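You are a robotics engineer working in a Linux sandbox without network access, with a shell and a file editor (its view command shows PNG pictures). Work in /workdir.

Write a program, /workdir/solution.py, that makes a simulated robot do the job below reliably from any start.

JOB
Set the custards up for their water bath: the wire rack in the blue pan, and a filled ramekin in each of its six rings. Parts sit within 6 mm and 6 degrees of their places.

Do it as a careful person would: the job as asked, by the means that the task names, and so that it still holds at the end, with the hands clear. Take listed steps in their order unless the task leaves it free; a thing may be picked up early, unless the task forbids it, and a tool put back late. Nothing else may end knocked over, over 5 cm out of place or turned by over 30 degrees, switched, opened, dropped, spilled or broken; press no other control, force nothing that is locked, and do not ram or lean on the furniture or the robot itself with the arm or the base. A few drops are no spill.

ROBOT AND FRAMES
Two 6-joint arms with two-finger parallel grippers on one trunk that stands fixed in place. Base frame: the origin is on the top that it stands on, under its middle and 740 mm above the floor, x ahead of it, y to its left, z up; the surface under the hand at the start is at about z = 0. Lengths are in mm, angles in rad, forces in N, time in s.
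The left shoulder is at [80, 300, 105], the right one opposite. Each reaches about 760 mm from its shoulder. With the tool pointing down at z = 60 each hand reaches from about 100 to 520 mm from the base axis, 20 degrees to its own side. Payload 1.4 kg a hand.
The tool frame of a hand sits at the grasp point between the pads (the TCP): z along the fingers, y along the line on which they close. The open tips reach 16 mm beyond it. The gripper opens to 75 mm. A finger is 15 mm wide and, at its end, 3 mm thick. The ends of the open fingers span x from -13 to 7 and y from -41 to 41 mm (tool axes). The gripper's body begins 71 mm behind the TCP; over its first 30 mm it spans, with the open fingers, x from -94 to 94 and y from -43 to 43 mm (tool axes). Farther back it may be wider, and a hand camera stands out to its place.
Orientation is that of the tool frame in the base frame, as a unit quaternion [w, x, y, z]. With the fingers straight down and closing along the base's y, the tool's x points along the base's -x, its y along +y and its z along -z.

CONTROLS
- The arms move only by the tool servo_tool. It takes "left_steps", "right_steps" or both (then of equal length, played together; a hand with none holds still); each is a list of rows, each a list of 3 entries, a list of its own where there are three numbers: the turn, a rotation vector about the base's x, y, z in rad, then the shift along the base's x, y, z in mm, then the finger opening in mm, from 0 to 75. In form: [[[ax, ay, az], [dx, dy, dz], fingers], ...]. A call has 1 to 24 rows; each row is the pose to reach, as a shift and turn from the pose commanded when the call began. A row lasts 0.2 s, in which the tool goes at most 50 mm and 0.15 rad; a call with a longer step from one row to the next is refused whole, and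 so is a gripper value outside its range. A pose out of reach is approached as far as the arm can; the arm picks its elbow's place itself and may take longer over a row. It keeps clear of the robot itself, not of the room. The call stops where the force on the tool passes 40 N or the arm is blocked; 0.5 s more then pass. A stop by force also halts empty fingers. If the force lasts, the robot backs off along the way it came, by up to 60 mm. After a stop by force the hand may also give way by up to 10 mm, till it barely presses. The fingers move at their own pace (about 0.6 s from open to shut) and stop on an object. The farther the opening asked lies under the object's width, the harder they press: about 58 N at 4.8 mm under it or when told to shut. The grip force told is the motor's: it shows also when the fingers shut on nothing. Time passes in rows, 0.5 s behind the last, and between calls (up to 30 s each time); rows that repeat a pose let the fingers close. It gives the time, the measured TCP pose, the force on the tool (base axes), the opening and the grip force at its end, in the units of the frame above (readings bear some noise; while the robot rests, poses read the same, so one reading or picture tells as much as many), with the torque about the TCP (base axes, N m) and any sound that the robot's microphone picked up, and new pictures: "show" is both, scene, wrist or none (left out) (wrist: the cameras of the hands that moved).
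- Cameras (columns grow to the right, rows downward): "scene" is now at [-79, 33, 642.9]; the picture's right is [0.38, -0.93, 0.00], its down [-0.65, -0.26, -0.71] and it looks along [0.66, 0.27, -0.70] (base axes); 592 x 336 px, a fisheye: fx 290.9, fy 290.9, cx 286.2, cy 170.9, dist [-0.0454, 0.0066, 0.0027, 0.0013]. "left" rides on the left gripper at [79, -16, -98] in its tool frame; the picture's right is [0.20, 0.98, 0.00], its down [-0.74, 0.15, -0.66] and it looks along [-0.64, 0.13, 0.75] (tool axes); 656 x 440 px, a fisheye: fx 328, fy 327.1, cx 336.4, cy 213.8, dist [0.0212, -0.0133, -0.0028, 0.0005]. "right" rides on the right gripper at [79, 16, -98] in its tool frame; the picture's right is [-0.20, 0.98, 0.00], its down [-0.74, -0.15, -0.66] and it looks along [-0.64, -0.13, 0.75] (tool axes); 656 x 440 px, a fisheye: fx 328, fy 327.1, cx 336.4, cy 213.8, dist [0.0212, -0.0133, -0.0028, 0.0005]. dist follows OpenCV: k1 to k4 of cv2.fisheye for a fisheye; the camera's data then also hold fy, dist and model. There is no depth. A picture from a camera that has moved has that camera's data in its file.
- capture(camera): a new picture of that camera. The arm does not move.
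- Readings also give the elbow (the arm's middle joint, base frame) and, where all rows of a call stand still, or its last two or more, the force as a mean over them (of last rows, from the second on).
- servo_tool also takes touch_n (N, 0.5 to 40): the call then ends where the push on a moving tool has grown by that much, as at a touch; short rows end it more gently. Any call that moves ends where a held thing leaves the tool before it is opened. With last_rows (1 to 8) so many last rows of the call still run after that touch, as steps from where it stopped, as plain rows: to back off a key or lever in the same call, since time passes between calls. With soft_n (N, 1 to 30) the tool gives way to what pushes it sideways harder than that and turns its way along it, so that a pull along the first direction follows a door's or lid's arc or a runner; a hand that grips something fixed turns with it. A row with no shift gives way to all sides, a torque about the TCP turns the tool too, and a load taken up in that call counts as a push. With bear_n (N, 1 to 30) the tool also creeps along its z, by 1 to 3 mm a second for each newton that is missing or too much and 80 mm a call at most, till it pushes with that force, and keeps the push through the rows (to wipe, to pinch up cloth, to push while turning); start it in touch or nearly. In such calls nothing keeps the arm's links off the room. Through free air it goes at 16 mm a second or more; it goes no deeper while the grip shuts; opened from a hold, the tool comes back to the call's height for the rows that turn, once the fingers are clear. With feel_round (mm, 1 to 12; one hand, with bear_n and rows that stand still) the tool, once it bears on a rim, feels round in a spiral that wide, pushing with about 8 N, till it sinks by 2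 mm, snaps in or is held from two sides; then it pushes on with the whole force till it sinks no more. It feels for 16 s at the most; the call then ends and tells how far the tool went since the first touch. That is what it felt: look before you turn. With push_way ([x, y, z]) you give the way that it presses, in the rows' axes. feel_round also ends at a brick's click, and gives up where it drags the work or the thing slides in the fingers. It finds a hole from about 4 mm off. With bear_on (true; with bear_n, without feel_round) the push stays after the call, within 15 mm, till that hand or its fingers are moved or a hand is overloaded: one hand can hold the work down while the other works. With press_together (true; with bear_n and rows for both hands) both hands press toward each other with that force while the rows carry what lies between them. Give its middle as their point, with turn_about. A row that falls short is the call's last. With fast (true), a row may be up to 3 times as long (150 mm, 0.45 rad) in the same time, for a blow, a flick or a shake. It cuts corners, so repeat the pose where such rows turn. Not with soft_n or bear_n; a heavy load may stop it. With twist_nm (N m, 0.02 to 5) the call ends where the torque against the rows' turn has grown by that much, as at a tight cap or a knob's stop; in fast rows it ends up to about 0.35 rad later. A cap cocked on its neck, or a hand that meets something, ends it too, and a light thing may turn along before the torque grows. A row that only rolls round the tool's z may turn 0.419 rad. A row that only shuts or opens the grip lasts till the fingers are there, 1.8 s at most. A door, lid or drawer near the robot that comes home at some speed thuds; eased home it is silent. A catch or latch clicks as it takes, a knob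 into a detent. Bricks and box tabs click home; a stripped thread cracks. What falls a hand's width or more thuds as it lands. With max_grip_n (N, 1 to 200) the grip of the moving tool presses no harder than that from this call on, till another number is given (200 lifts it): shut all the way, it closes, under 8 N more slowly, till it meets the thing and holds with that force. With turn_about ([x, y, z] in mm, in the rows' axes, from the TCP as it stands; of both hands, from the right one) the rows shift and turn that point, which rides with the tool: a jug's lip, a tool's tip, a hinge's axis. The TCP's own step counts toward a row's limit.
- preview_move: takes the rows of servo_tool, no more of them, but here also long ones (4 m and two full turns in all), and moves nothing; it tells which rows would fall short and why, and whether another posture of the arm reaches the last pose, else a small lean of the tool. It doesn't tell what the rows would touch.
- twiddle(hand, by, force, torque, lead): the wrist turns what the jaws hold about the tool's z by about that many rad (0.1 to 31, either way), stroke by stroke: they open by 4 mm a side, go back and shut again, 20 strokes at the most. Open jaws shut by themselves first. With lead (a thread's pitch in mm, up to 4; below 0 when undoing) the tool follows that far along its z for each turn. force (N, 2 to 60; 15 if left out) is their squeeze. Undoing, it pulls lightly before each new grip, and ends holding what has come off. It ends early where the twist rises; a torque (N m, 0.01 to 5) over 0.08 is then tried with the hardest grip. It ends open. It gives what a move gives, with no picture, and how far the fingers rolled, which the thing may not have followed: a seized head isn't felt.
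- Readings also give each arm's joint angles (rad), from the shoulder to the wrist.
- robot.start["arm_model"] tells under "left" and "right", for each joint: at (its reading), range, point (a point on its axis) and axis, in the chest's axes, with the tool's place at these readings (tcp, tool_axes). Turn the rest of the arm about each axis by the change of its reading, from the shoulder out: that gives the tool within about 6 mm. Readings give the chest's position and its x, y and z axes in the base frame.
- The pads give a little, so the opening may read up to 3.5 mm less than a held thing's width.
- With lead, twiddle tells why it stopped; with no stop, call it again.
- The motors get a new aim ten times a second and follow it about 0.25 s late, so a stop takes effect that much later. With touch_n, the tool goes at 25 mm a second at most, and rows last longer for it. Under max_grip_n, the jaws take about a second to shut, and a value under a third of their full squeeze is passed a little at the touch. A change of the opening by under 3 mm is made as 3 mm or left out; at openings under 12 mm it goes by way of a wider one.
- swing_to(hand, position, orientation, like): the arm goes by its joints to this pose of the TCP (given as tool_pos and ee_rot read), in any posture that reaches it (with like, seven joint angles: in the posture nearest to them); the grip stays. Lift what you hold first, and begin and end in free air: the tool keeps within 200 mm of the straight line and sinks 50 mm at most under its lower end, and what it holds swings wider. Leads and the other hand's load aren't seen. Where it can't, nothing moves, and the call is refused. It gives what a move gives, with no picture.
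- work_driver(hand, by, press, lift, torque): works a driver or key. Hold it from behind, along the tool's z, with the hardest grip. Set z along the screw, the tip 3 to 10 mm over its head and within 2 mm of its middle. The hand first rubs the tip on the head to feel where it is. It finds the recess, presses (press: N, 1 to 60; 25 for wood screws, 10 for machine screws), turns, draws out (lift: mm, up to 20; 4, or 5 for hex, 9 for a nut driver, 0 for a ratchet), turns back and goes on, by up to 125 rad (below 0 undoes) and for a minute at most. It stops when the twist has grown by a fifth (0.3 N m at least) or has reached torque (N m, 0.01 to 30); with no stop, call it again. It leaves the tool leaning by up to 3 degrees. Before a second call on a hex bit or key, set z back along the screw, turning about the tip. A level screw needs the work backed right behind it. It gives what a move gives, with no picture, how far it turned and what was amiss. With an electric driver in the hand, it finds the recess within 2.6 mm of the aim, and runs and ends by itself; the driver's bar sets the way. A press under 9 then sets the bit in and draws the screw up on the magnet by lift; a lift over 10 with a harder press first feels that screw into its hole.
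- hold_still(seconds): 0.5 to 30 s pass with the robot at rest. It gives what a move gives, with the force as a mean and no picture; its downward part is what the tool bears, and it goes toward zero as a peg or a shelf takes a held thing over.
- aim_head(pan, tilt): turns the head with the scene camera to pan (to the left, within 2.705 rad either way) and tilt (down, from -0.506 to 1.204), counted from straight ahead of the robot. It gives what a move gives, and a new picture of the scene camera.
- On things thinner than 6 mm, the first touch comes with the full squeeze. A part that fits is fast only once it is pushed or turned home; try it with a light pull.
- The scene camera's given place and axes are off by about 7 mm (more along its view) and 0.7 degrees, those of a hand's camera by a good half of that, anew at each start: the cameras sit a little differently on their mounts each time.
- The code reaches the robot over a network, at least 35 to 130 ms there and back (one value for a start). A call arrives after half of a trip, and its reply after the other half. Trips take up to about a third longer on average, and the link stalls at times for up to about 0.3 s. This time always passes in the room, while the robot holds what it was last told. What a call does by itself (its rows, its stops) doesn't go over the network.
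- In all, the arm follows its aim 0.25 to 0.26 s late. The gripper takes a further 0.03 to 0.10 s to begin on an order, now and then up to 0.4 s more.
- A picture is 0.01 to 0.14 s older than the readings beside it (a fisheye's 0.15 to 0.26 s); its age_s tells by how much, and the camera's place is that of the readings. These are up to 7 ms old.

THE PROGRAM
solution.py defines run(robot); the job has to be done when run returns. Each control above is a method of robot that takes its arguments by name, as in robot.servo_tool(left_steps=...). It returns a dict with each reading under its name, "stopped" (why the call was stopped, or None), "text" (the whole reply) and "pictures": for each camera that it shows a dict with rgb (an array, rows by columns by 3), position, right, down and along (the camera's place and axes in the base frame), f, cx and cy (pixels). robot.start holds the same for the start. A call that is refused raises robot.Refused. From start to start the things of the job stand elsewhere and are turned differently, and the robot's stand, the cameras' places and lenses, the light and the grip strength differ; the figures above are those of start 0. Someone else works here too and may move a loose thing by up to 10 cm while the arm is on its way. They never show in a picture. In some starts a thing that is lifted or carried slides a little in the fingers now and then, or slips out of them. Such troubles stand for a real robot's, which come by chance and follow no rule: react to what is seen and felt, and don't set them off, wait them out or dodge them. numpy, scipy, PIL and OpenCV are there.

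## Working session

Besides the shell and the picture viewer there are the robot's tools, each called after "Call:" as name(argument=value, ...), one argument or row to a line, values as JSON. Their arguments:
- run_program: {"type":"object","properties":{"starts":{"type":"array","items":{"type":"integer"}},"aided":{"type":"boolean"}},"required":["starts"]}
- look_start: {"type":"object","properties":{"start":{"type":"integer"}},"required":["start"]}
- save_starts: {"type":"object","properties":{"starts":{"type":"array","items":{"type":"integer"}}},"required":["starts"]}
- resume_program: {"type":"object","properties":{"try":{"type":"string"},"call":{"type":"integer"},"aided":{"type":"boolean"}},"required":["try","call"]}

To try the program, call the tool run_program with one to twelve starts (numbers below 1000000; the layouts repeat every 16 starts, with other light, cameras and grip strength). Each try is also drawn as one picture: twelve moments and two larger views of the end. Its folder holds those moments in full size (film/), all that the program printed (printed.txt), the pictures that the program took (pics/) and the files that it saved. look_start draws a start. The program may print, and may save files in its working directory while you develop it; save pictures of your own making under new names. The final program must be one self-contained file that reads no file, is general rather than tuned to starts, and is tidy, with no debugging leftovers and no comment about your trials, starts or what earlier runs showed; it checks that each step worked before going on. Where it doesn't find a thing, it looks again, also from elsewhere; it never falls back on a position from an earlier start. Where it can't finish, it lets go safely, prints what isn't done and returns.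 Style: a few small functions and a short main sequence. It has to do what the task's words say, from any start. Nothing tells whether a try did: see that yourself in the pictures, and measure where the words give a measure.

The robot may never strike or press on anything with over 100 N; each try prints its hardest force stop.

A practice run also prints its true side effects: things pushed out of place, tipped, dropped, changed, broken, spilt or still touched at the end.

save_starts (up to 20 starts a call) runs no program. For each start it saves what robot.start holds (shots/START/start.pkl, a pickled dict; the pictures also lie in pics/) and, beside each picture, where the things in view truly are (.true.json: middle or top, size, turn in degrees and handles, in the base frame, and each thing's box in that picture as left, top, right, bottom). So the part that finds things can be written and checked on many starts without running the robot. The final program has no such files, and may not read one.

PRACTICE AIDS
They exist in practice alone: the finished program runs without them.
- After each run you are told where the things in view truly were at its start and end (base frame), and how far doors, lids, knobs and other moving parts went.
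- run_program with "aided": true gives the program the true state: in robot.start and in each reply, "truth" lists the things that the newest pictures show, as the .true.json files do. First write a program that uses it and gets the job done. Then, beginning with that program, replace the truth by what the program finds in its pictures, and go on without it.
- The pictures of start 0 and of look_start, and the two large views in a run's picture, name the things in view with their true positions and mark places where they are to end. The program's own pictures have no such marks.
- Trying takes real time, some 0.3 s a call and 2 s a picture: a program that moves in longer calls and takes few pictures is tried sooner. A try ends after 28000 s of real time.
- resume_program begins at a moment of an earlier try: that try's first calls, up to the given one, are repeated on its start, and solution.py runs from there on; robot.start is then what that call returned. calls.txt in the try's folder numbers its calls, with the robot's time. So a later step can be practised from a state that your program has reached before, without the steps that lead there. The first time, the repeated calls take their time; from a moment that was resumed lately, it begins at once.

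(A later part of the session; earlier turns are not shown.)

```bash
cd /workdir; ls; ls src dev runs; cat src/p1_geom.py; cat src/p2_vision.py
```

```text
dev
pics
runs
shots
solution.py
src
start0
tab.py
dev:
base.py
cam.py
fing.pkl
fingerfit.py
kin.py
lib.py
mont.py
obs.pkl
rackfit.py
rackposes.pkl
rackposes2.pkl
ramfit.py
show.py
t1.py
t2.py
t3.py
t4.py
t5.py
t6.py
t7.py
t8.py
t9.py

runs:
002_start1
003_start0
004_start0
005_start13
005_start14
005_start2
005_start3
005_start5
005_start9

src:
p1_geom.py
p2_vision.py
"""Set the wire rack in the blue pan, then a filled ramekin in each of its six rings.

The head camera tells roughly where things are. Every grasp and every setting down is
steered by the hand's camera, which fits outline models of the things to its pictures.
Lengths are in mm, angles in degrees unless named otherwise; poses are 4 x 4 matrices.
"""
from collections import namedtuple
from itertools import product

import cv2
import numpy as np
from scipy.optimize import least_squares
from scipy.spatial.transform import Rotation

UP = np.array([0.0, 0.0, 1.0])

# Ramekin: the origin is in the middle of its rim.
RIM_R, WALL_R, FOOT_R, CUP_H = 44.0, 42.2, 38.0, 48.0
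CUSTARD_R, CUSTARD_DEPTH = 35.3, 13.4
# Rack and pan: the origin is under the middle, x runs along the long side.
RING_R, RING_Z, BAR_Z, HANDLE_X, HANDLE_Z = 44.75, 28.3, 8.7, 156.0, 88.0
RINGS = [np.array([x, y, 0.0]) for y in (54.0, -54.0) for x in (-108.0, 0.0, 108.0)]
PAN_X, PAN_Y, PAN_H, PAN_FLOOR = 168.0, 113.0, 50.0, 2.0


# ---------------------------------------------------------------- geometry

def unit(v):
    return v / (np.linalg.norm(v, axis=-1, keepdims=True) + 1e-12)


def turn(vector):
    """Pose that turns by a rotation vector given in degrees."""
    pose = np.eye(4)
    pose[:3, :3] = cv2.Rodrigues(np.radians(np.asarray(vector, float)))[0]
    return pose


def shift(vector):
    pose = np.eye(4)
    pose[:3, 3] = vector
    return pose


def inverse(pose):
    return np.linalg.inv(pose)


def apply(pose, points):
    return np.asarray(points) @ pose[:3, :3].T + pose[:3, 3]


def rotation_of(pose):
    return Rotation.from_matrix(pose[:3, :3]).as_rotvec(degrees=True)


def nudged(pose, step):
    """The pose turned about its origin by step[:3] and shifted by step[3:], in base axes."""
    return shift(pose[:3, 3] + step[3:]) @ turn(step[:3]) @ shift(-pose[:3, 3]) @ pose


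def step_between(start, end):
    return np.r_[rotation_of(end @ inverse(start)), end[:3, 3] - start[:3, 3]]


def level_pose(position, yaw=0.0):
    return shift(position) @ turn(UP * yaw)


def bearing(vector):
    return np.degrees(np.arctan2(vector[1], vector[0]))


def tilt_of(pose):
    return np.degrees(np.arccos(np.clip(pose[2, 2], -1, 1)))


def gap(a, b):
    """Distance between two points seen from above."""
    return np.hypot(a[0] - b[0], a[1] - b[1])


def polyline(corners, spacing):
    """Points along a line through the corners, and its direction at each."""
    points, along = [], []
    for a, b in zip(np.array(corners[:-1], float), np.array(corners[1:], float)):
        n = max(1, round(np.linalg.norm(b - a) / spacing))
        points.append(a + np.outer((np.arange(n) + 0.5) / n, b - a))
        along.append(np.tile(unit(b - a), (n, 1)))
    return np.vstack(points), np.vstack(along)


def circle(radius, centre, n=48):
    a = np.arange(n) * 2 * np.pi / n
    return radius * np.c_[np.cos(a), np.sin(a), 0 * a] + centre, np.c_[-np.sin(a), np.cos(a), 0 * a]


def joined(curves):
    return tuple(np.vstack(part) for part in zip(*curves))


# ---------------------------------------------------------------- pictures

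class View:
    """A fisheye picture, the pose of its camera, and a mask of the pixels worth reading."""

    def __init__(self, picture, pose=None):
        self.pose = stated_pose(picture) if pose is None else pose
        self.focal = np.array([picture["f"], picture.get("fy", picture["f"])])
        self.centre = np.array([picture["cx"], picture["cy"]])
        self.lens = np.r_[np.asarray(picture.get("dist", np.zeros(4)))[::-1], 1.0]
        self.rgb = picture["rgb"]
        self.tone = np.log(self.rgb.astype(np.float32) + 12)
        red, green, blue = cv2.split(self.tone)
        self.bright = (red + green + blue) / 3
        self.yellow = green - blue
        self.blue = blue - red
        lit = cv2.blur(self.rgb.max(axis=2), (5, 5)) > 6
        self.clear = cv2.erode(lit.astype(np.uint8), np.ones((7, 7)), borderValue=0)

    @property
    def eye(self):
        return self.pose[:3, 3]

    def pixels(self, points):
        p = (np.asarray(points) - self.eye) @ self.pose[:3, :3]
        radius = np.hypot(p[..., 0], p[..., 1]) + 1e-9
        angle = np.arctan2(radius, p[..., 2])
        scale = angle * np.polyval(self.lens, np.minimum(angle, 1.5) ** 2) / radius
        return self.centre + self.focal * p[..., :2] * scale[..., None]

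    def hide(self, points):
        """Mask out what lies behind the convex hull of these points."""
        hull = cv2.convexHull(np.round(self.pixels(points)).astype(np.int32))
        cv2.fillConvexPoly(self.clear, hull, 0)


def stated_pose(picture):
    pose = shift(picture["position"])
    axes = np.array([picture["right"], picture["down"], picture["along"]]).T
    pose[:3, :3] = Rotation.from_matrix(axes).as_matrix()
    return pose


def read(image, pixels, mode=cv2.INTER_LINEAR):
    return cv2.remap(image, pixels.astype(np.float32), None, mode)


# A probe tells, from the picture's values beside a line, how well an edge or a wire runs there.

def wire_probe(view, at, width):
    left, right = at(view.tone, -width / 2 - 1.3), at(view.tone, width / 2 + 1.3)
    cores = [at(view.tone, width * k) for k in (-0.3, 0, 0.3)]
    apart = [np.mean([np.linalg.norm(c - side, axis=2) for c in cores], axis=0) for side in (left, right)]
    return (np.minimum(*apart) - 0.3 * np.linalg.norm(left - right, axis=2)) / 0.2


def rim_probe(view, at, width):
    core = at(view.bright, 0)
    rises = [core - at(view.bright, side * (width / 2 + 1)) for side in (-1, 1)]
    return (np.minimum(*rises) + 0.5 * np.minimum(np.maximum(*rises), 0.3)) / 0.2


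def fall(at, image):
    """Drop of the image's value from the inner to the outer side of the line."""
    return at(image, -1.5) + at(image, -0.7) - at(image, 0.7) - at(image, 1.5)


def custard_probe(view, at, width):
    return fall(at, view.yellow) / 0.4


def enamel_probe(view, at, width):
    return (fall(at, view.blue) + 0.3 * np.abs(fall(at, view.bright))) / 0.4


def finger_probe(view, at, width):
    change = fall(at, view.tone)
    return np.linalg.norm(change, axis=2) * np.where(change.sum(axis=2) < 0, 1, 0.5) / 0.8


# ---------------------------------------------------------------- outlines of the things

# Points of an outline, directions along it, directions to its outer side, probe and width.
Part = namedtuple("Part", "points along outward probe width")


def part(curve, probe, width=0.0, keep=slice(None)):
    points, along = curve[0][keep], curve[1][keep]
    return Part(points, along, np.cross(along, UP), probe, width)


def rack_outline(eye):
    wires = [circle(RING_R, ring + UP * RING_Z) for ring in RINGS]
    bars = []
    for s in (-1, 1):
        wires.append(polyline([(-146, s * 102, RING_Z), (146, s * 102, RING_Z)], 8))
        wires.append(polyline([(s * HANDLE_X, -92, RING_Z), (s * HANDLE_X, 92, RING_Z)], 8))
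        for t in (-1, 1):
            wires.append(polyline([(s * HANDLE_X, t * 35, z) for z in (RING_Z + 5, HANDLE_Z - 8)], 5))
            bars.append(polyline([(x, s * 54 + t * 20, BAR_Z) for x in (-140, 140)], 12))
    grips = [polyline([(s * HANDLE_X, y, HANDLE_Z) for y in (-22, 22)], 4) for s in (-1, 1)]
    return [part(joined(wires), wire_probe, 2.8), part(joined(bars), wire_probe, 5.5),
            part(joined(grips), wire_probe, 13.0)]


def pan_outline(eye):
    """The outer edge of the rim, on the sides where the pan's wall does not show beyond it."""
    x, y, z = PAN_X, PAN_Y, PAN_H - 1
    sides = [((x, 14 - y), (x, y - 14)), ((x - 14, y), (14 - x, y)),
             ((-x, y - 14), (-x, 14 - y)), ((14 - x, -y), (x - 14, -y))]
    points, along = joined([polyline([(*a, z), (*b, z)], 5) for a, b in sides])
    beyond = ((eye - points) * np.cross(along, UP)).sum(axis=1)
    return [part((points, along), enamel_probe, keep=beyond < 0.1 * (eye[2] - z))]


def ramekin_outline(eye):
    def radius_at(points, z):
        return np.linalg.norm((points + (eye - points) * ((z - points[:, 2:]) / (eye[2] - points[:, 2:])))[:, :2], axis=1)
    custard = circle(CUSTARD_R, -UP * CUSTARD_DEPTH, 60)
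    lip = circle(LIP_R, [0, 0, 0], 60)
    return [part(custard, custard_probe, keep=radius_at(custard[0], 0) < LIP_R - 1),
            part(lip, custard_probe, keep=radius_at(lip[0], -CUSTARD_DEPTH) < CUSTARD_R - 1),
            part(circle(WALL_R, [0, 0, 0], 72), rim_probe, 3.4)]


LIP_R = 40.0
FINGER_BACK = [(7.0, 2.5, 16), (8.2, 6.8, -12.2), (8.5, 18.1, -40)]
FINGER_FACE = [(7.0, 0, 16), (-5.1, 0, 16), (-24.3, 0, -10), (-45.6, 0, -42)]


def finger_points(corners, side, opening):
    return (np.array(corners) + [0, opening / 2, 0]) * [1, side, 1]


def finger_outline(opening):
    """The edges of both fingers that the hand's camera sees against the room, in the tool frame."""
    parts = []
    for side in (-1, 1):
        for corners, outward in ((FINGER_BACK, side), (FINGER_FACE, -side)):
            points, along = polyline(finger_points(corners, side, opening), 3)
            parts.append(Part(points, along, np.tile([0, outward, 0], (len(points), 1)), finger_probe, 0.0))
    return parts


def hide_fingers(view, tool, opening):
    root = [(14, 32, -52), (14, 32, -72), (14, -2, -72), (-48, -2, -72), (9, 4, 18), (-7, -1, 18)]
    for side in (-1, 1):
        view.hide(apply(tool, finger_points(FINGER_BACK + FINGER_FACE + root, side, opening)))


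def hide_ramekin(view, pose):
    view.hide(apply(pose, np.vstack([circle(RIM_R + 2, UP)[0], circle(FOOT_R + 2, -UP * CUP_H)[0]])))


# ---------------------------------------------------------------- fitting outlines to pictures

Fit = namedtuple("Fit", "pose match count")


def find_edges(view, pose, piece, spread):
    """For each visible point of the piece: where the picture shows it, the normal there, and a weight."""
    points = apply(pose, piece.points)
    pixels = view.pixels(points)
    along = unit(view.pixels(apply(pose, piece.points + piece.along)) - pixels)
    normal = along[:, ::-1] * [1, -1]
    outer = view.pixels(apply(pose, piece.points + piece.outward)) - pixels
    normal *= np.where((normal * outer).sum(axis=1) < 0, -1, 1)[:, None]
    width = piece.width * view.focal[0] / np.linalg.norm(points - view.eye, axis=1)[:, None]
    offsets = np.linspace(-2, 2, 41) * max(spread, 2)

    def at(image, aside):
        line = pixels[:, None] + (offsets + aside)[..., None] * normal[:, None]
        return sum(read(image, line + k * along[:, None]) for k in (-1.5, 0, 1.5)) / 3

    answer = piece.probe(view, at, width)
    best = np.argmax(answer * np.exp(-0.5 * (offsets / max(spread, 2)) ** 2), axis=1)
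    found = pixels + offsets[best, None] * normal
    seen = read(view.clear, pixels[None], cv2.INTER_NEAREST)[0] > 0
    weight = np.clip(answer[np.arange(len(best)), best] - 0.25, 0, 1) * read(view.clear, found[None], cv2.INTER_NEAREST)[0]
    return piece.points[seen], found[seen], normal[seen], weight[seen]


def fit(view, outline, guess, spread=12.0, slack=(5.0, 20.0)):
    """Pull a thing's outline onto the picture, from a guess good to slack (degrees, mm).

    Gives the pose, the share of the visible outline that the picture bears out, and its count of points.
    """
    pose, stiffness = guess, np.diag(np.repeat(2 / np.array(slack), 3))
    for reach in np.r_[np.geomspace(spread, 2, 6), 2]:
        pieces = [p for p in outline(apply(inverse(pose), view.eye)) if len(p.points)]
        if not pieces:
            return Fit(guess, 0.0, 0)
        points, found, normal, weight = map(np.concatenate, zip(*[find_edges(view, pose, p, reach) for p in pieces]))

        def misses(candidate):
            return ((view.pixels(apply(candidate, points)) - found) * normal).sum(axis=1)

        slope = np.array([misses(nudged(pose, 0.01 * e)) - misses(pose) for e in np.eye(6)]).T / 0.01
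        for _ in range(5):
            miss = misses(pose)
            trust = np.sqrt(weight / (1 + (3 * miss / reach) ** 2))
            rows = np.vstack([slope * trust[:, None], stiffness])
            wanted = -np.r_[miss * trust, stiffness @ step_between(guess, pose)]
            pose = nudged(pose, np.linalg.lstsq(rows, wanted, rcond=None)[0])
    good = np.minimum(2 * weight, 1) * (np.abs(misses(pose)) < 1.5)
    return Fit(pose, good.sum() / max(len(good), 1), good.sum())
```

```bash
cd /workdir; cat dev/base.py; cat dev/lib.py; cat dev/t8.py; cat dev/t9.py; cat dev/show.py; cat dev/mont.py
```

```text
import numpy as np, cv2, pickle
from scipy.spatial.transform import Rotation as Rot
def rotv(v): return cv2.Rodrigues(np.asarray(v,float))[0]
def logR(R): return Rot.from_matrix(R).as_rotvec()
def quat_R(q): return Rot.from_quat([q[1],q[2],q[3],q[0]]).as_matrix()
DOWN=np.diag([-1.,1,-1])
def Rz(a): return rotv([0,0,np.radians(a)])
def down(yaw=0,pitch=0,roll=0,spin=0):
    return Rz(yaw)@Rot.from_euler('y',-pitch,degrees=True).as_matrix()@Rot.from_euler('x',roll,degrees=True).as_matrix()@Rz(spin)@DOWN
class Kin:
    def __init__(s,m,chest):
        J=[0,1,3,4,5,6]
        s.at=np.array(m['at'])[J]; s.rng=np.array(m['range'])[J]
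        s.pt=np.array(m['point'])[J]+chest; s.ax=np.array(m['axis'])[J]; s.ax/=np.linalg.norm(s.ax,axis=1)[:,None]
        s.tcp=np.array(m['tcp'])+chest; s.R=Rot.from_matrix(np.array(m['tool_axes']).T).as_matrix()
    def fk(s,q):
        R=np.eye(3);t=np.zeros(3);P=[];A=[]
        for a,p,d in zip(s.ax,s.pt,q-s.at):
            P.append(R@p+t);A.append(R@a)
            r=rotv(a*d); t=t+R@(p-r@p); R=R@r
        return R@s.tcp+t,R@s.R,np.array(P),np.array(A)
    def ik(s,p,R,q=None,margin=0.0):
        q=s.at.copy() if q is None else np.array(q,float)
        for i in range(60):
            x,X,P,A=s.fk(q)
            e=np.r_[p-x,200*logR(R@X.T)]
            if np.linalg.norm(e)<0.05: break
            J=np.vstack([np.cross(A,x-P).T,200*A.T])
            dq=np.linalg.solve(J.T@J+25*np.eye(6),J.T@e)
            q=np.clip(q+dq*min(1,0.4/np.abs(dq).max()),s.rng[:,0]+margin,s.rng[:,1]-margin)
        return q,np.linalg.norm(e)
class Rig:
    def __init__(s,robot):
        s.r=robot; s.last=robot.start; s.log=[]
        s.K={h:Kin(robot.start['arm_model'][h],np.array(robot.start['chest position'])) for h in('left','right')}
        s.grip={'left':75,'right':75}
    def pose(s,h): return np.array(s.last[h+'_tool_pos']),quat_R(s.last[h+'_ee_rot'])
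    def q(s,h): return np.array(s.last[h+'_joint angles'])[[0,1,3,4,5,6]]
    def rows(s,h,poses,hold=0,**kw):
        p0,R0=s.pose(h)
        while poses:
            part,poses=poses[:24-hold],poses[24-hold:]
            rows=[[logR(R@R0.T).tolist(),(p-p0).tolist(),s.grip[h]] for p,R in part]
            if not poses: rows+=[rows[-1]]*hold
            s.last=s.r.servo_tool(**{h+'_steps':rows},**kw)
            p0,R0=part[-1]
            if s.last['stopped']: print('STOP',s.last['stopped']); break
            for l in s.last['text'].split('\n'):
                if 'reach' in l or 'sound' in l: print(l)
        q,Q=s.pose(h)
        print(h,'cmd',p0.round(1),'err',(q-p0).round(1),np.degrees(logR(Q@R0.T)).round(1),'F',s.last[h+'_contact_force'],'w',s.last[h+'_grip_width'],s.last[h+'_grasp_force'],'t',s.last['time_s'])
        return s.last
    def move(s,h,p,R=None,grip=None,step=30,astep=0.12,hold=0,**kw):
        p0,R0=s.pose(h)
        R=R0 if R is None else R
        p=np.array(p,float)
        if grip is not None: s.grip[h]=grip
        rv=logR(R@R0.T); d=p-p0
        n=int(max(1,np.ceil(np.linalg.norm(d)/step),np.ceil(np.linalg.norm(rv)/astep)))
        return s.rows(h,[(p0+d*i/n,rotv(rv*i/n)@R0) for i in range(1,n+1)],hold,**kw)
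    def jmove(s,h,p,R,hold=1):
        K=s.K[h]; q0=s.q(h); q1,e=K.ik(np.array(p,float),R,q0,0.05)
        if e>1: print('unreachable',p,e); return
        n=1
        while True:
            P=[K.fk(q0+(q1-q0)*i/n)[:2] for i in range(n+1)]
            if all(np.linalg.norm(a[0]-b[0])<40 and np.linalg.norm(logR(a[1]@b[1].T))<0.13 for a,b in zip(P,P[1:])): break
            n+=1
        return s.rows(h,P[1:],hold)
    def fingers(s,h,w,n=4,**kw):
        s.grip[h]=w; p,R=s.pose(h); return s.rows(h,[(p,R)]*n,**kw)
    def cap(s,c,tag=''):
        r=s.r.capture(camera=c)
        s.log.append((tag,c,r,dict(s.last)))
        return r
    def save(s): pickle.dump(s.log,open('log.pkl','wb'))
import sys,pickle,json,glob
sys.path.insert(0,'/workdir/dev')
for f in sorted(glob.glob('/workdir/src/p*.py')): exec(compile(open(f).read(),f,'exec'))
from mont import mont
np.set_printoptions(suppress=True,linewidth=200,precision=2)
def read_pose(st,h):
    q=st[h+'_ee_rot']; P=shift(st[h+'_tool_pos']); P[:3,:3]=Rotation.from_quat([*q[1:],q[0]]).as_matrix(); return P
def overlay(view,items,sc=1,mask=True):
    im=(255*(view.rgb[:,:,::-1]/255)**.75).astype(np.uint8)
    if mask: im[view.clear==0]//=2
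    im=cv2.resize(im,None,fx=sc,fy=sc,interpolation=cv2.INTER_CUBIC)
    for outline,pose,*col in items:
        for p in outline(apply(inverse(pose),view.eye)):
            for u in (view.pixels(apply(pose,p.points))+.5)*sc-.5: cv2.circle(im,(int(round(u[0])),int(round(u[1]))),1,col[0] if col else (0,255,0) if p.probe is not custard_probe else (255,0,0),-1)
    return im
def truth0(s):
    th={}
    for c in ['scene','left','right']:
        for t in json.load(open(f'/workdir/shots/{s}/pics/000_{c}.true.json'))['things']: th[(t['name'],tuple(t['centre']))]=t
    return list(th.values())
exec(open('/workdir/dev/lib.py').read())
OBS={}
for s in (0,2,3,5,9,13,14):
    L=pickle.load(open(('runs/004_start0' if s==0 else f'runs/005_start{s}')+'/log.pkl','rb')); T=truth0(s); st0=pickle.load(open(f'shots/{s}/start.pkl','rb'))
    mount={}
    for h in('left','right'):
        p=st0['pictures'][h]; v=View(p); tool=read_pose(st0,h)
        fs=[fit(v,lambda e:finger_outline(75),shift(a*v.pose[:3,2])@tool,10,(0.3,15)) for a in(-12,-4,4,12)]
        f=max(fs,key=lambda f:f.count); mount[h]=inverse(f.pose)@v.pose
        print(s,h,'mount',round(f.match,2),step_between(inverse(tool)@v.pose,mount[h]))
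    obs=[]; ims=[]
    for tag,c,r,st in L:
        if c=='scene' or tag not in('pan','rack','ram'): continue
        tool=read_pose(st,c); v=View(r['pictures'][c],tool@mount[c]); hide_fingers(v,tool,st[c+'_grip_width'])
        rng=np.random.default_rng(0); items=[]
        if tag=='ram':
            for t in T:
                if t['name']!='filled ramekin': continue
                g=shift(np.array(t['centre'])+[0,0,24])
                if np.linalg.norm(g[:3,3]-v.eye)>260 or not read(v.clear,v.pixels(g[:3,3])[None,None],cv2.INTER_NEAREST)[0,0]: continue
                f=max((fit(v,ramekin_outline,nudged(g,rng.normal(size=6)*[3,3,0,8,8,3]),16,(10,20)) for k in range(5)),key=lambda f:f.count)
                obs.append((tag,c,st,t,f,v.pose,r['pictures'][c])); items.append((ramekin_outline,f.pose))
        else:
            t=[t for t in T if tag in t['name']][0]; g=level_pose([*t['centre'][:2],0],t['yaw']); o=pan_outline if tag=='pan' else rack_outline
            f=max((fit(v,o,nudged(g,rng.normal(size=6)*[2,2,2,6,6,3]),16) for k in range(6)),key=lambda f:f.count)
            obs.append((tag,c,st,t,f,v.pose,r['pictures'][c])); items.append((o,f.pose))
        ims.append(overlay(v,items))
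    OBS[s]=(obs,mount); mont(ims,f'pics/s{s}.png',5,0.6)
    print(s,[(o[0][:3],round(o[4].match,2)) for o in obs])
pickle.dump({s:([(a,b,c,d,tuple(e),f,g) for a,b,c,d,e,f,g in o],m) for s,(o,m) in OBS.items()},open('dev/obs.pkl','wb'))
exec(open('/workdir/dev/lib.py').read())
from kin import Kin
OBS=pickle.load(open('dev/obs.pkl','rb'))
J=[0,1,3,4,5,6]
def P4(p,R):
    T=shift(p); T[:3,:3]=R; return T
for s,(obs,mount) in OBS.items():
    st0=pickle.load(open(f'shots/{s}/start.pkl','rb'))
    for h in('left','right'):
        K=Kin(st0['arm_model'][h],np.array(st0['chest position']))
        O=[o for o in obs if o[1]==h and o[4][1]>.7 and o[4][2]>60]
        if s==13 and h=='right': continue
        def res(x,show=False):
            r=[]
            for tag,c,st,t,f,vp,_ in O:
                q=np.array(st[h+'_joint angles'])[J]; A=P4(*K.fk(q)[:2]); B=P4(*K.fk(q+np.radians(x[:6]))[:2]); C=shift(x[6:9])@B@inverse(A)
                W=C@f[0]
                if tag=='ram':
                    e=np.r_[W[:2,2]*57.3*(t['tilt']==0),0,apply(W,[0,0,-23.5])-t['centre']]
                else:
                    g=level_pose([*t['centre'][:2],0],t['yaw']); e=step_between(g,W)
                r.append(e/[.7,.7,.7,2,2,2])
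                if show: print('    ',tag,round(float(f[1]),2),int(f[2]),e.round(1),'tcp err',(apply(C,A[:3,3])-A[:3,3]).round(1),'rot',rotation_of(C).round(1))
            return np.r_[np.concatenate(r),x[:6]/3,x[6:]/5]
        x=least_squares(res,np.zeros(9),loss='soft_l1').x
        e=res(x)[:-9].reshape(-1,6)*[.7,.7,.7,2,2,2]
        print(s,h,len(O),'offsets',x.round(1),'rms',np.sqrt((e**2).mean(0)).round(1),'before',np.sqrt(((res(0*x)[:-9].reshape(-1,6)*[.7,.7,.7,2,2,2])**2).mean(0)).round(1))
        if (s,h) in((9,'left'),(5,'left'),(5,'right')): res(x,True)
import sys,pickle; sys.path.insert(0,'dev')
from mont import *
L=pickle.load(open(sys.argv[1]+'/log.pkl','rb'))
idx=[int(a) for a in sys.argv[4:]]
ims=[]
for i in idx:
    tag,c,r,st=L[i]; im=r['pictures'][c]['rgb'][:,:,::-1].copy(); cv2.putText(im,f'{i} {tag}',(4,14),0,0.5,(0,255,255),1); ims.append(im)
mont(ims,'pics/a.png',int(sys.argv[2]),float(sys.argv[3]))
import cv2,numpy as np,sys
def mont(files,out,cols=2,scale=1.0,gamma=1.0):
    ims=[cv2.imread(f) if isinstance(f,str) else f for f in files]
    H=max(i.shape[0] for i in ims);W=max(i.shape[1] for i in ims)
    res=[]
    for f,i in zip(files,ims):
        c=np.zeros((H,W,3),np.uint8); c[:i.shape[0],:i.shape[1]]=i
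        if gamma!=1: c=(255*(c/255.)**gamma).astype(np.uint8)
        c=cv2.resize(c,None,fx=scale,fy=scale,interpolation=cv2.INTER_CUBIC if scale>1 else cv2.INTER_AREA)
        if isinstance(f,str): cv2.putText(c,f.split('/')[-1],(4,14),0,0.45,(0,255,255),1)
        res.append(c)
    while len(res)%cols: res.append(np.zeros_like(res[0]))
    cv2.imwrite(out,np.vstack([np.hstack(res[i:i+cols]) for i in range(0,len(res),cols)]))
if __name__=='__main__':
    mont(sys.argv[4:],sys.argv[1],int(sys.argv[2]),float(sys.argv[3]))
```

View /workdir/start0/pics/000_scene.png

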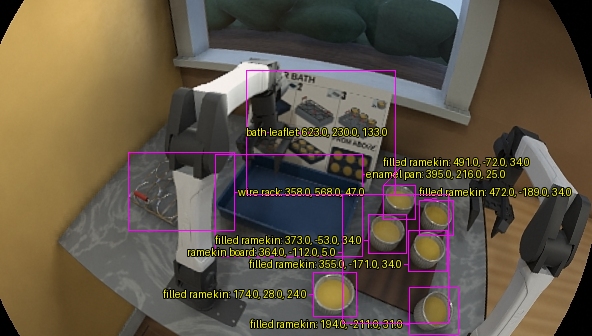

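```bash
cd /workdir; ls pics; cat solution.py | tail -60; python3 - <<'E'
import pickle,numpy as np
st=pickle.load(open('shots/0/start.pkl','rb'))
print(st.keys()); print(st['arm_model']); print(st['text'][:3000])
E
cat shots/0/pics/000_scene.true.json | head -80
```

```text
a.png
b.png
c.png
left.png
m0.png
m1.png
right.png
s0.png
s13.png
s14.png
s2.png
s3.png
s5.png
s9.png
        return s.last
    def move(s,h,p,R=None,grip=None,step=30,astep=0.12,hold=0,**kw):
        p0,R0=s.pose(h)
        R=R0 if R is None else R
        p=np.array(p,float)
        if grip is not None: s.grip[h]=grip
        rv=logR(R@R0.T); d=p-p0
        n=int(max(1,np.ceil(np.linalg.norm(d)/step),np.ceil(np.linalg.norm(rv)/astep)))
        return s.rows(h,[(p0+d*i/n,rotv(rv*i/n)@R0) for i in range(1,n+1)],hold,**kw)
    def jmove(s,h,p,R,hold=1):
        K=s.K[h]; q0=s.q(h); q1,e=K.ik(np.array(p,float),R,q0,0.05)
        if e>1: print('unreachable',p,e); return
        n=1
        while True:
            P=[K.fk(q0+(q1-q0)*i/n)[:2] for i in range(n+1)]
            if all(np.linalg.norm(a[0]-b[0])<40 and np.linalg.norm(logR(a[1]@b[1].T))<0.13 for a,b in zip(P,P[1:])): break
            n+=1
        return s.rows(h,P[1:],hold)
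    def fingers(s,h,w,n=4,**kw):
        s.grip[h]=w; p,R=s.pose(h); return s.rows(h,[(p,R)]*n,**kw)
    def cap(s,c,tag=''):
        r=s.r.capture(camera=c)
        s.log.append((tag,c,r,dict(s.last)))
        return r
    def save(s): pickle.dump(s.log,open('log.pkl','wb'))
def run(robot):
    g=Rig(robot)
    T=robot.start['truth']
    r=robot.aim_head(pan=0.15,tilt=0.95); g.cap('scene','s'); T={(t['name'],tuple(t['centre'])):t for t in T+r['truth']}.values()
    pan=[t for t in T if 'pan' in t['name']][0]['centre']; rack=[t for t in T if 'rack' in t['name']][0]['centre']
    rams=[t['centre'] for t in T if t['name']=='filled ramekin']
    def v(h,p,yaw,pitch,tag,spin=0):
        b=np.array([60,300 if h=='left' else -300]); az=np.degrees(np.arctan2(p[1]-b[1],p[0]-b[0]))
        for lean in range(0,45,3):
            R=rotv(np.radians(lean)*np.array([np.sin(np.radians(az)),-np.cos(np.radians(az)),0]))@down(az+spin if yaw is None else yaw,pitch)
            if g.K[h].ik(np.array(p,float),R,g.q(h),0.07)[1]<1: break
        else: return
        g.jmove(h,p,R); g.cap(h,tag)
    v('left',[pan[0]-80,pan[1],165],0,0,'pan')
    v('left',[pan[0]-40,pan[1],140],0,0,'pan')
    v('left',[pan[0],pan[1],110],-90,15,'pan')
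    v('left',[pan[0],pan[1]+60,120],-90,0,'pan')
    v('left',[pan[0]+50,pan[1]-70,120],0,10,'pan')
    v('left',[pan[0]-50,pan[1]+70,120],0,10,'pan')
    v('left',[rack[0],rack[1]-60,150],90,0,'rack')
    v('left',[rack[0]-40,rack[1],140],0,0,'rack')
    v('left',[rack[0],rack[1],125],0,15,'rack')
    v('left',[rack[0],rack[1],70],0,15,'rack')
    v('left',[rack[0],rack[1],125],0,15,'rack')
    v('left',[300,300,160],0,0,'pan')
    for h,b in(('left',[60,300]),('right',[60,-300])):
        for c in sorted(rams,key=lambda c:np.arctan2(c[1]-b[1],c[0]-b[0])):
            d=np.array(c[:2])-b
            if np.linalg.norm(d)>(500 if h=='left' else 600): continue
            e=d/np.linalg.norm(d); side=np.array([-e[1],e[0]])*42*np.random.choice([-1,1])
            v(h,[*(c[:2]+side-30*e),150],None,0,'ram')
            v(h,[*(c[:2]+side),c[2]+75],None,15,'ram')
        g.jmove(h,[300,b[1]*1.2,160],down(0,10))
    g.cap('scene','s')
    g.save()
dict_keys(['stopped', 'text', 'time_s', 'left_tool_pos', 'left_ee_rot', 'left_contact_force', 'left_torque', 'left_grip_width', 'left_grasp_force', 'left_joint angles', 'left_elbow', 'right_tool_pos', 'right_ee_rot', 'right_contact_force', 'right_torque', 'right_grip_width', 'right_grasp_force', 'right_joint angles', 'right_elbow', 'chest position', 'chest axes', 'head pan, tilt', 'pictures', 'arm_model'])
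{'left': {'at': [0.00681, 0.44244, 0.0, 1.28037, 1.43239, 1.56661, 0.00541], 'range': [[-2.58309, 3.01942], [-1.53589, 2.05949], [0.0, 0.0], [0.03491, 3.05433], [-1.53589, 1.53589], [0.03491, 3.10669], [-2.05949, 2.05949]], 'point': [[60.0, 300.0, -40.9], [80.0, 299.8, 0.0], [80.0, 299.8, 0.0], [193.0, 299.1, 238.6], [444.3, 297.3, 260.8], [482.8, 297.1, 186.2], [442.8, 297.2, 151.5]], 'axis': [[0.0, 0.0, -1.0], [0.0069, 1.0, 0.0], [0.0, 0.0, 0.0], [0.0069, 1.0, 0.0], [0.0069, 1.0, 0.0], [0.9999, -0.0069, -0.0138], [0.0138, 0.0041, 0.9999]], 'slides': [False, False, False, False, False, False, False], 'tcp': [397.0, 296.7, 21.1], 'tool_axes': [[-0.9999, 0.0014, 0.0138], [0.0013, 1.0, -0.0042], [-0.0138, -0.0041, -0.9999]]}, 'right': {'at': [0.00663, 0.45187, 0.0, 1.28683, 1.4275, 1.56504, 0.00716], 'range': [[-2.58309, 3.01942], [-1.53589, 2.05949], [0.0, 0.0], [0.03491, 3.05433], [-1.53589, 1.53589], [0.03491, 3.10669], [-2.05949, 2.05949]], 'point': [[60.0, -300.0, -40.9], [80.0, -299.8, 0.0], [80.0, -299.8, 0.0], [195.3, -299.1, 237.5], [446.9, -297.4, 255.7], [484.5, -297.2, 180.8], [444.2, -297.2, 146.5]], 'axis': [[0.0, 0.0, 1.0], [-0.0067, 1.0, 0.0], [0.0, 0.0, 0.0], [-0.0067, 1.0, 0.0], [-0.0067, 1.0, 0.0], [-0.9997, -0.0067, 0.0247], [-0.0247, 0.0056, -0.9997]], 'slides': [False, False, False, False, False, False, False], 'tcp': [396.9, -296.5, 16.6], 'tool_axes': [[-0.9997, 0.0004, 0.0247], [0.0006, 1.0, 0.0056], [-0.0247, 0.0056, -0.9997]]}}
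time_s: 0.0
left_tool_pos: [396.9, 296.7, 126.1]
left_ee_rot: [-0.007, 0.001, 1.0, -0.002]
left_contact_force: [-0.6, -1.4, -0.1]
left_torque: [-0.01, 0.0, 0.02]
left_grip_width: 75.0
left_grasp_force: 0.0
left_joint angles: [0.007, 0.443, 0.0, 1.281, 1.433, 1.567, 0.005]
left_elbow: [193.0, 299.0, 343.9]
right_tool_pos: [397.0, -296.4, 121.5]
right_ee_rot: [-0.012, 0.0, 1.0, 0.003]
right_contact_force: [0.8, 0.3, 0.2]
right_torque: [-0.01, -0.04, 0.0]
right_grip_width: 75.0
right_grasp_force: 0.1
right_joint angles: [0.007, 0.452, 0.0, 1.286, 1.428, 1.566, 0.007]
right_elbow: [194.9, -299.2, 343.1]
chest position: [-0.1, -0.0, 105.0]
chest axes: [[1.0, 0.0, 0.0], [0.0, 1.0, 0.0], [0.0, 0.0, 1.0]]
head pan, tilt: [0.386, 0.778]
{"time_s": 0.0, "things": [{"name": "enamel pan", "centre": [395.0, 216.0, 25.0], "size": [336.0, 226.0, 50.0], "yaw": -91.0, "tilt": 0, "foot_top_z": [0.0, 50.0], "box": [215, 154, 362, 256]}, {"name": "wire rack", "centre": [358.0, 568.0, 47.0], "size": [325.0, 210.0, 94.0], "yaw": -3.0, "tilt": 0, "foot_top_z": [0.0, 95.0], "handles": [[202.0, 576.0, 88.0], [513.0, 559.0, 88.0]], "box": [128, 152, 234, 230]}, {"name": "filled ramekin", "centre": [194.0, -211.0, 31.0], "size": [88.0, 88.0, 49.0], "yaw": -54.0, "tilt": 11, "foot_top_z": [-5.0, 67.0], "box": [409, 287, 458, 334]}, {"name": "filled ramekin", "centre": [355.0, -171.0, 34.0], "size": [88.0, 88.0, 49.0], "yaw": -76.0, "tilt": 0, "foot_top_z": [10.0, 59.0], "box": [408, 230, 447, 271]}, {"name": "filled ramekin", "centre": [472.0, -189.0, 34.0], "size": [88.0, 88.0, 49.0], "yaw": -53.0, "tilt": 0, "foot_top_z": [10.0, 59.0], "box": [419, 200, 453, 235]}, {"name": "filled ramekin", "centre": [174.0, 28.0, 24.0], "size": [88.0, 88.0, 49.0], "yaw": -96.0, "tilt": 0, "foot_top_z": [0.0, 49.0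], "box": [313, 272, 356, 316]}, {"name": "filled ramekin", "centre": [373.0, -53.0, 34.0], "size": [88.0, 88.0, 49.0], "yaw": -7.0, "tilt": 0, "foot_top_z": [10.0, 59.0], "box": [368, 214, 406, 253]}, {"name": "filled ramekin", "centre": [491.0, -72.0, 34.0], "size": [88.0, 88.0, 49.0], "yaw": 16.0, "tilt": 0, "foot_top_z": [10.0, 59.0], "box": [383, 185, 415, 219]}, {"name": "ramekin board", "centre": [364.0, -112.0, 5.0], "size": [210.0, 325.0, 10.0], "yaw": -99.0, "tilt": 0, "foot_top_z": [0.0, 10.0], "box": [342, 194, 448, 323]}, {"name": "bath leaflet", "centre": [623.0, 230.0, 133.0], "size": [420.0, 193.0, 265.0], "yaw": -90.0, "tilt": 0, "foot_top_z": [0.0, 265.0], "box": [246, 70, 395, 194]}]}
```

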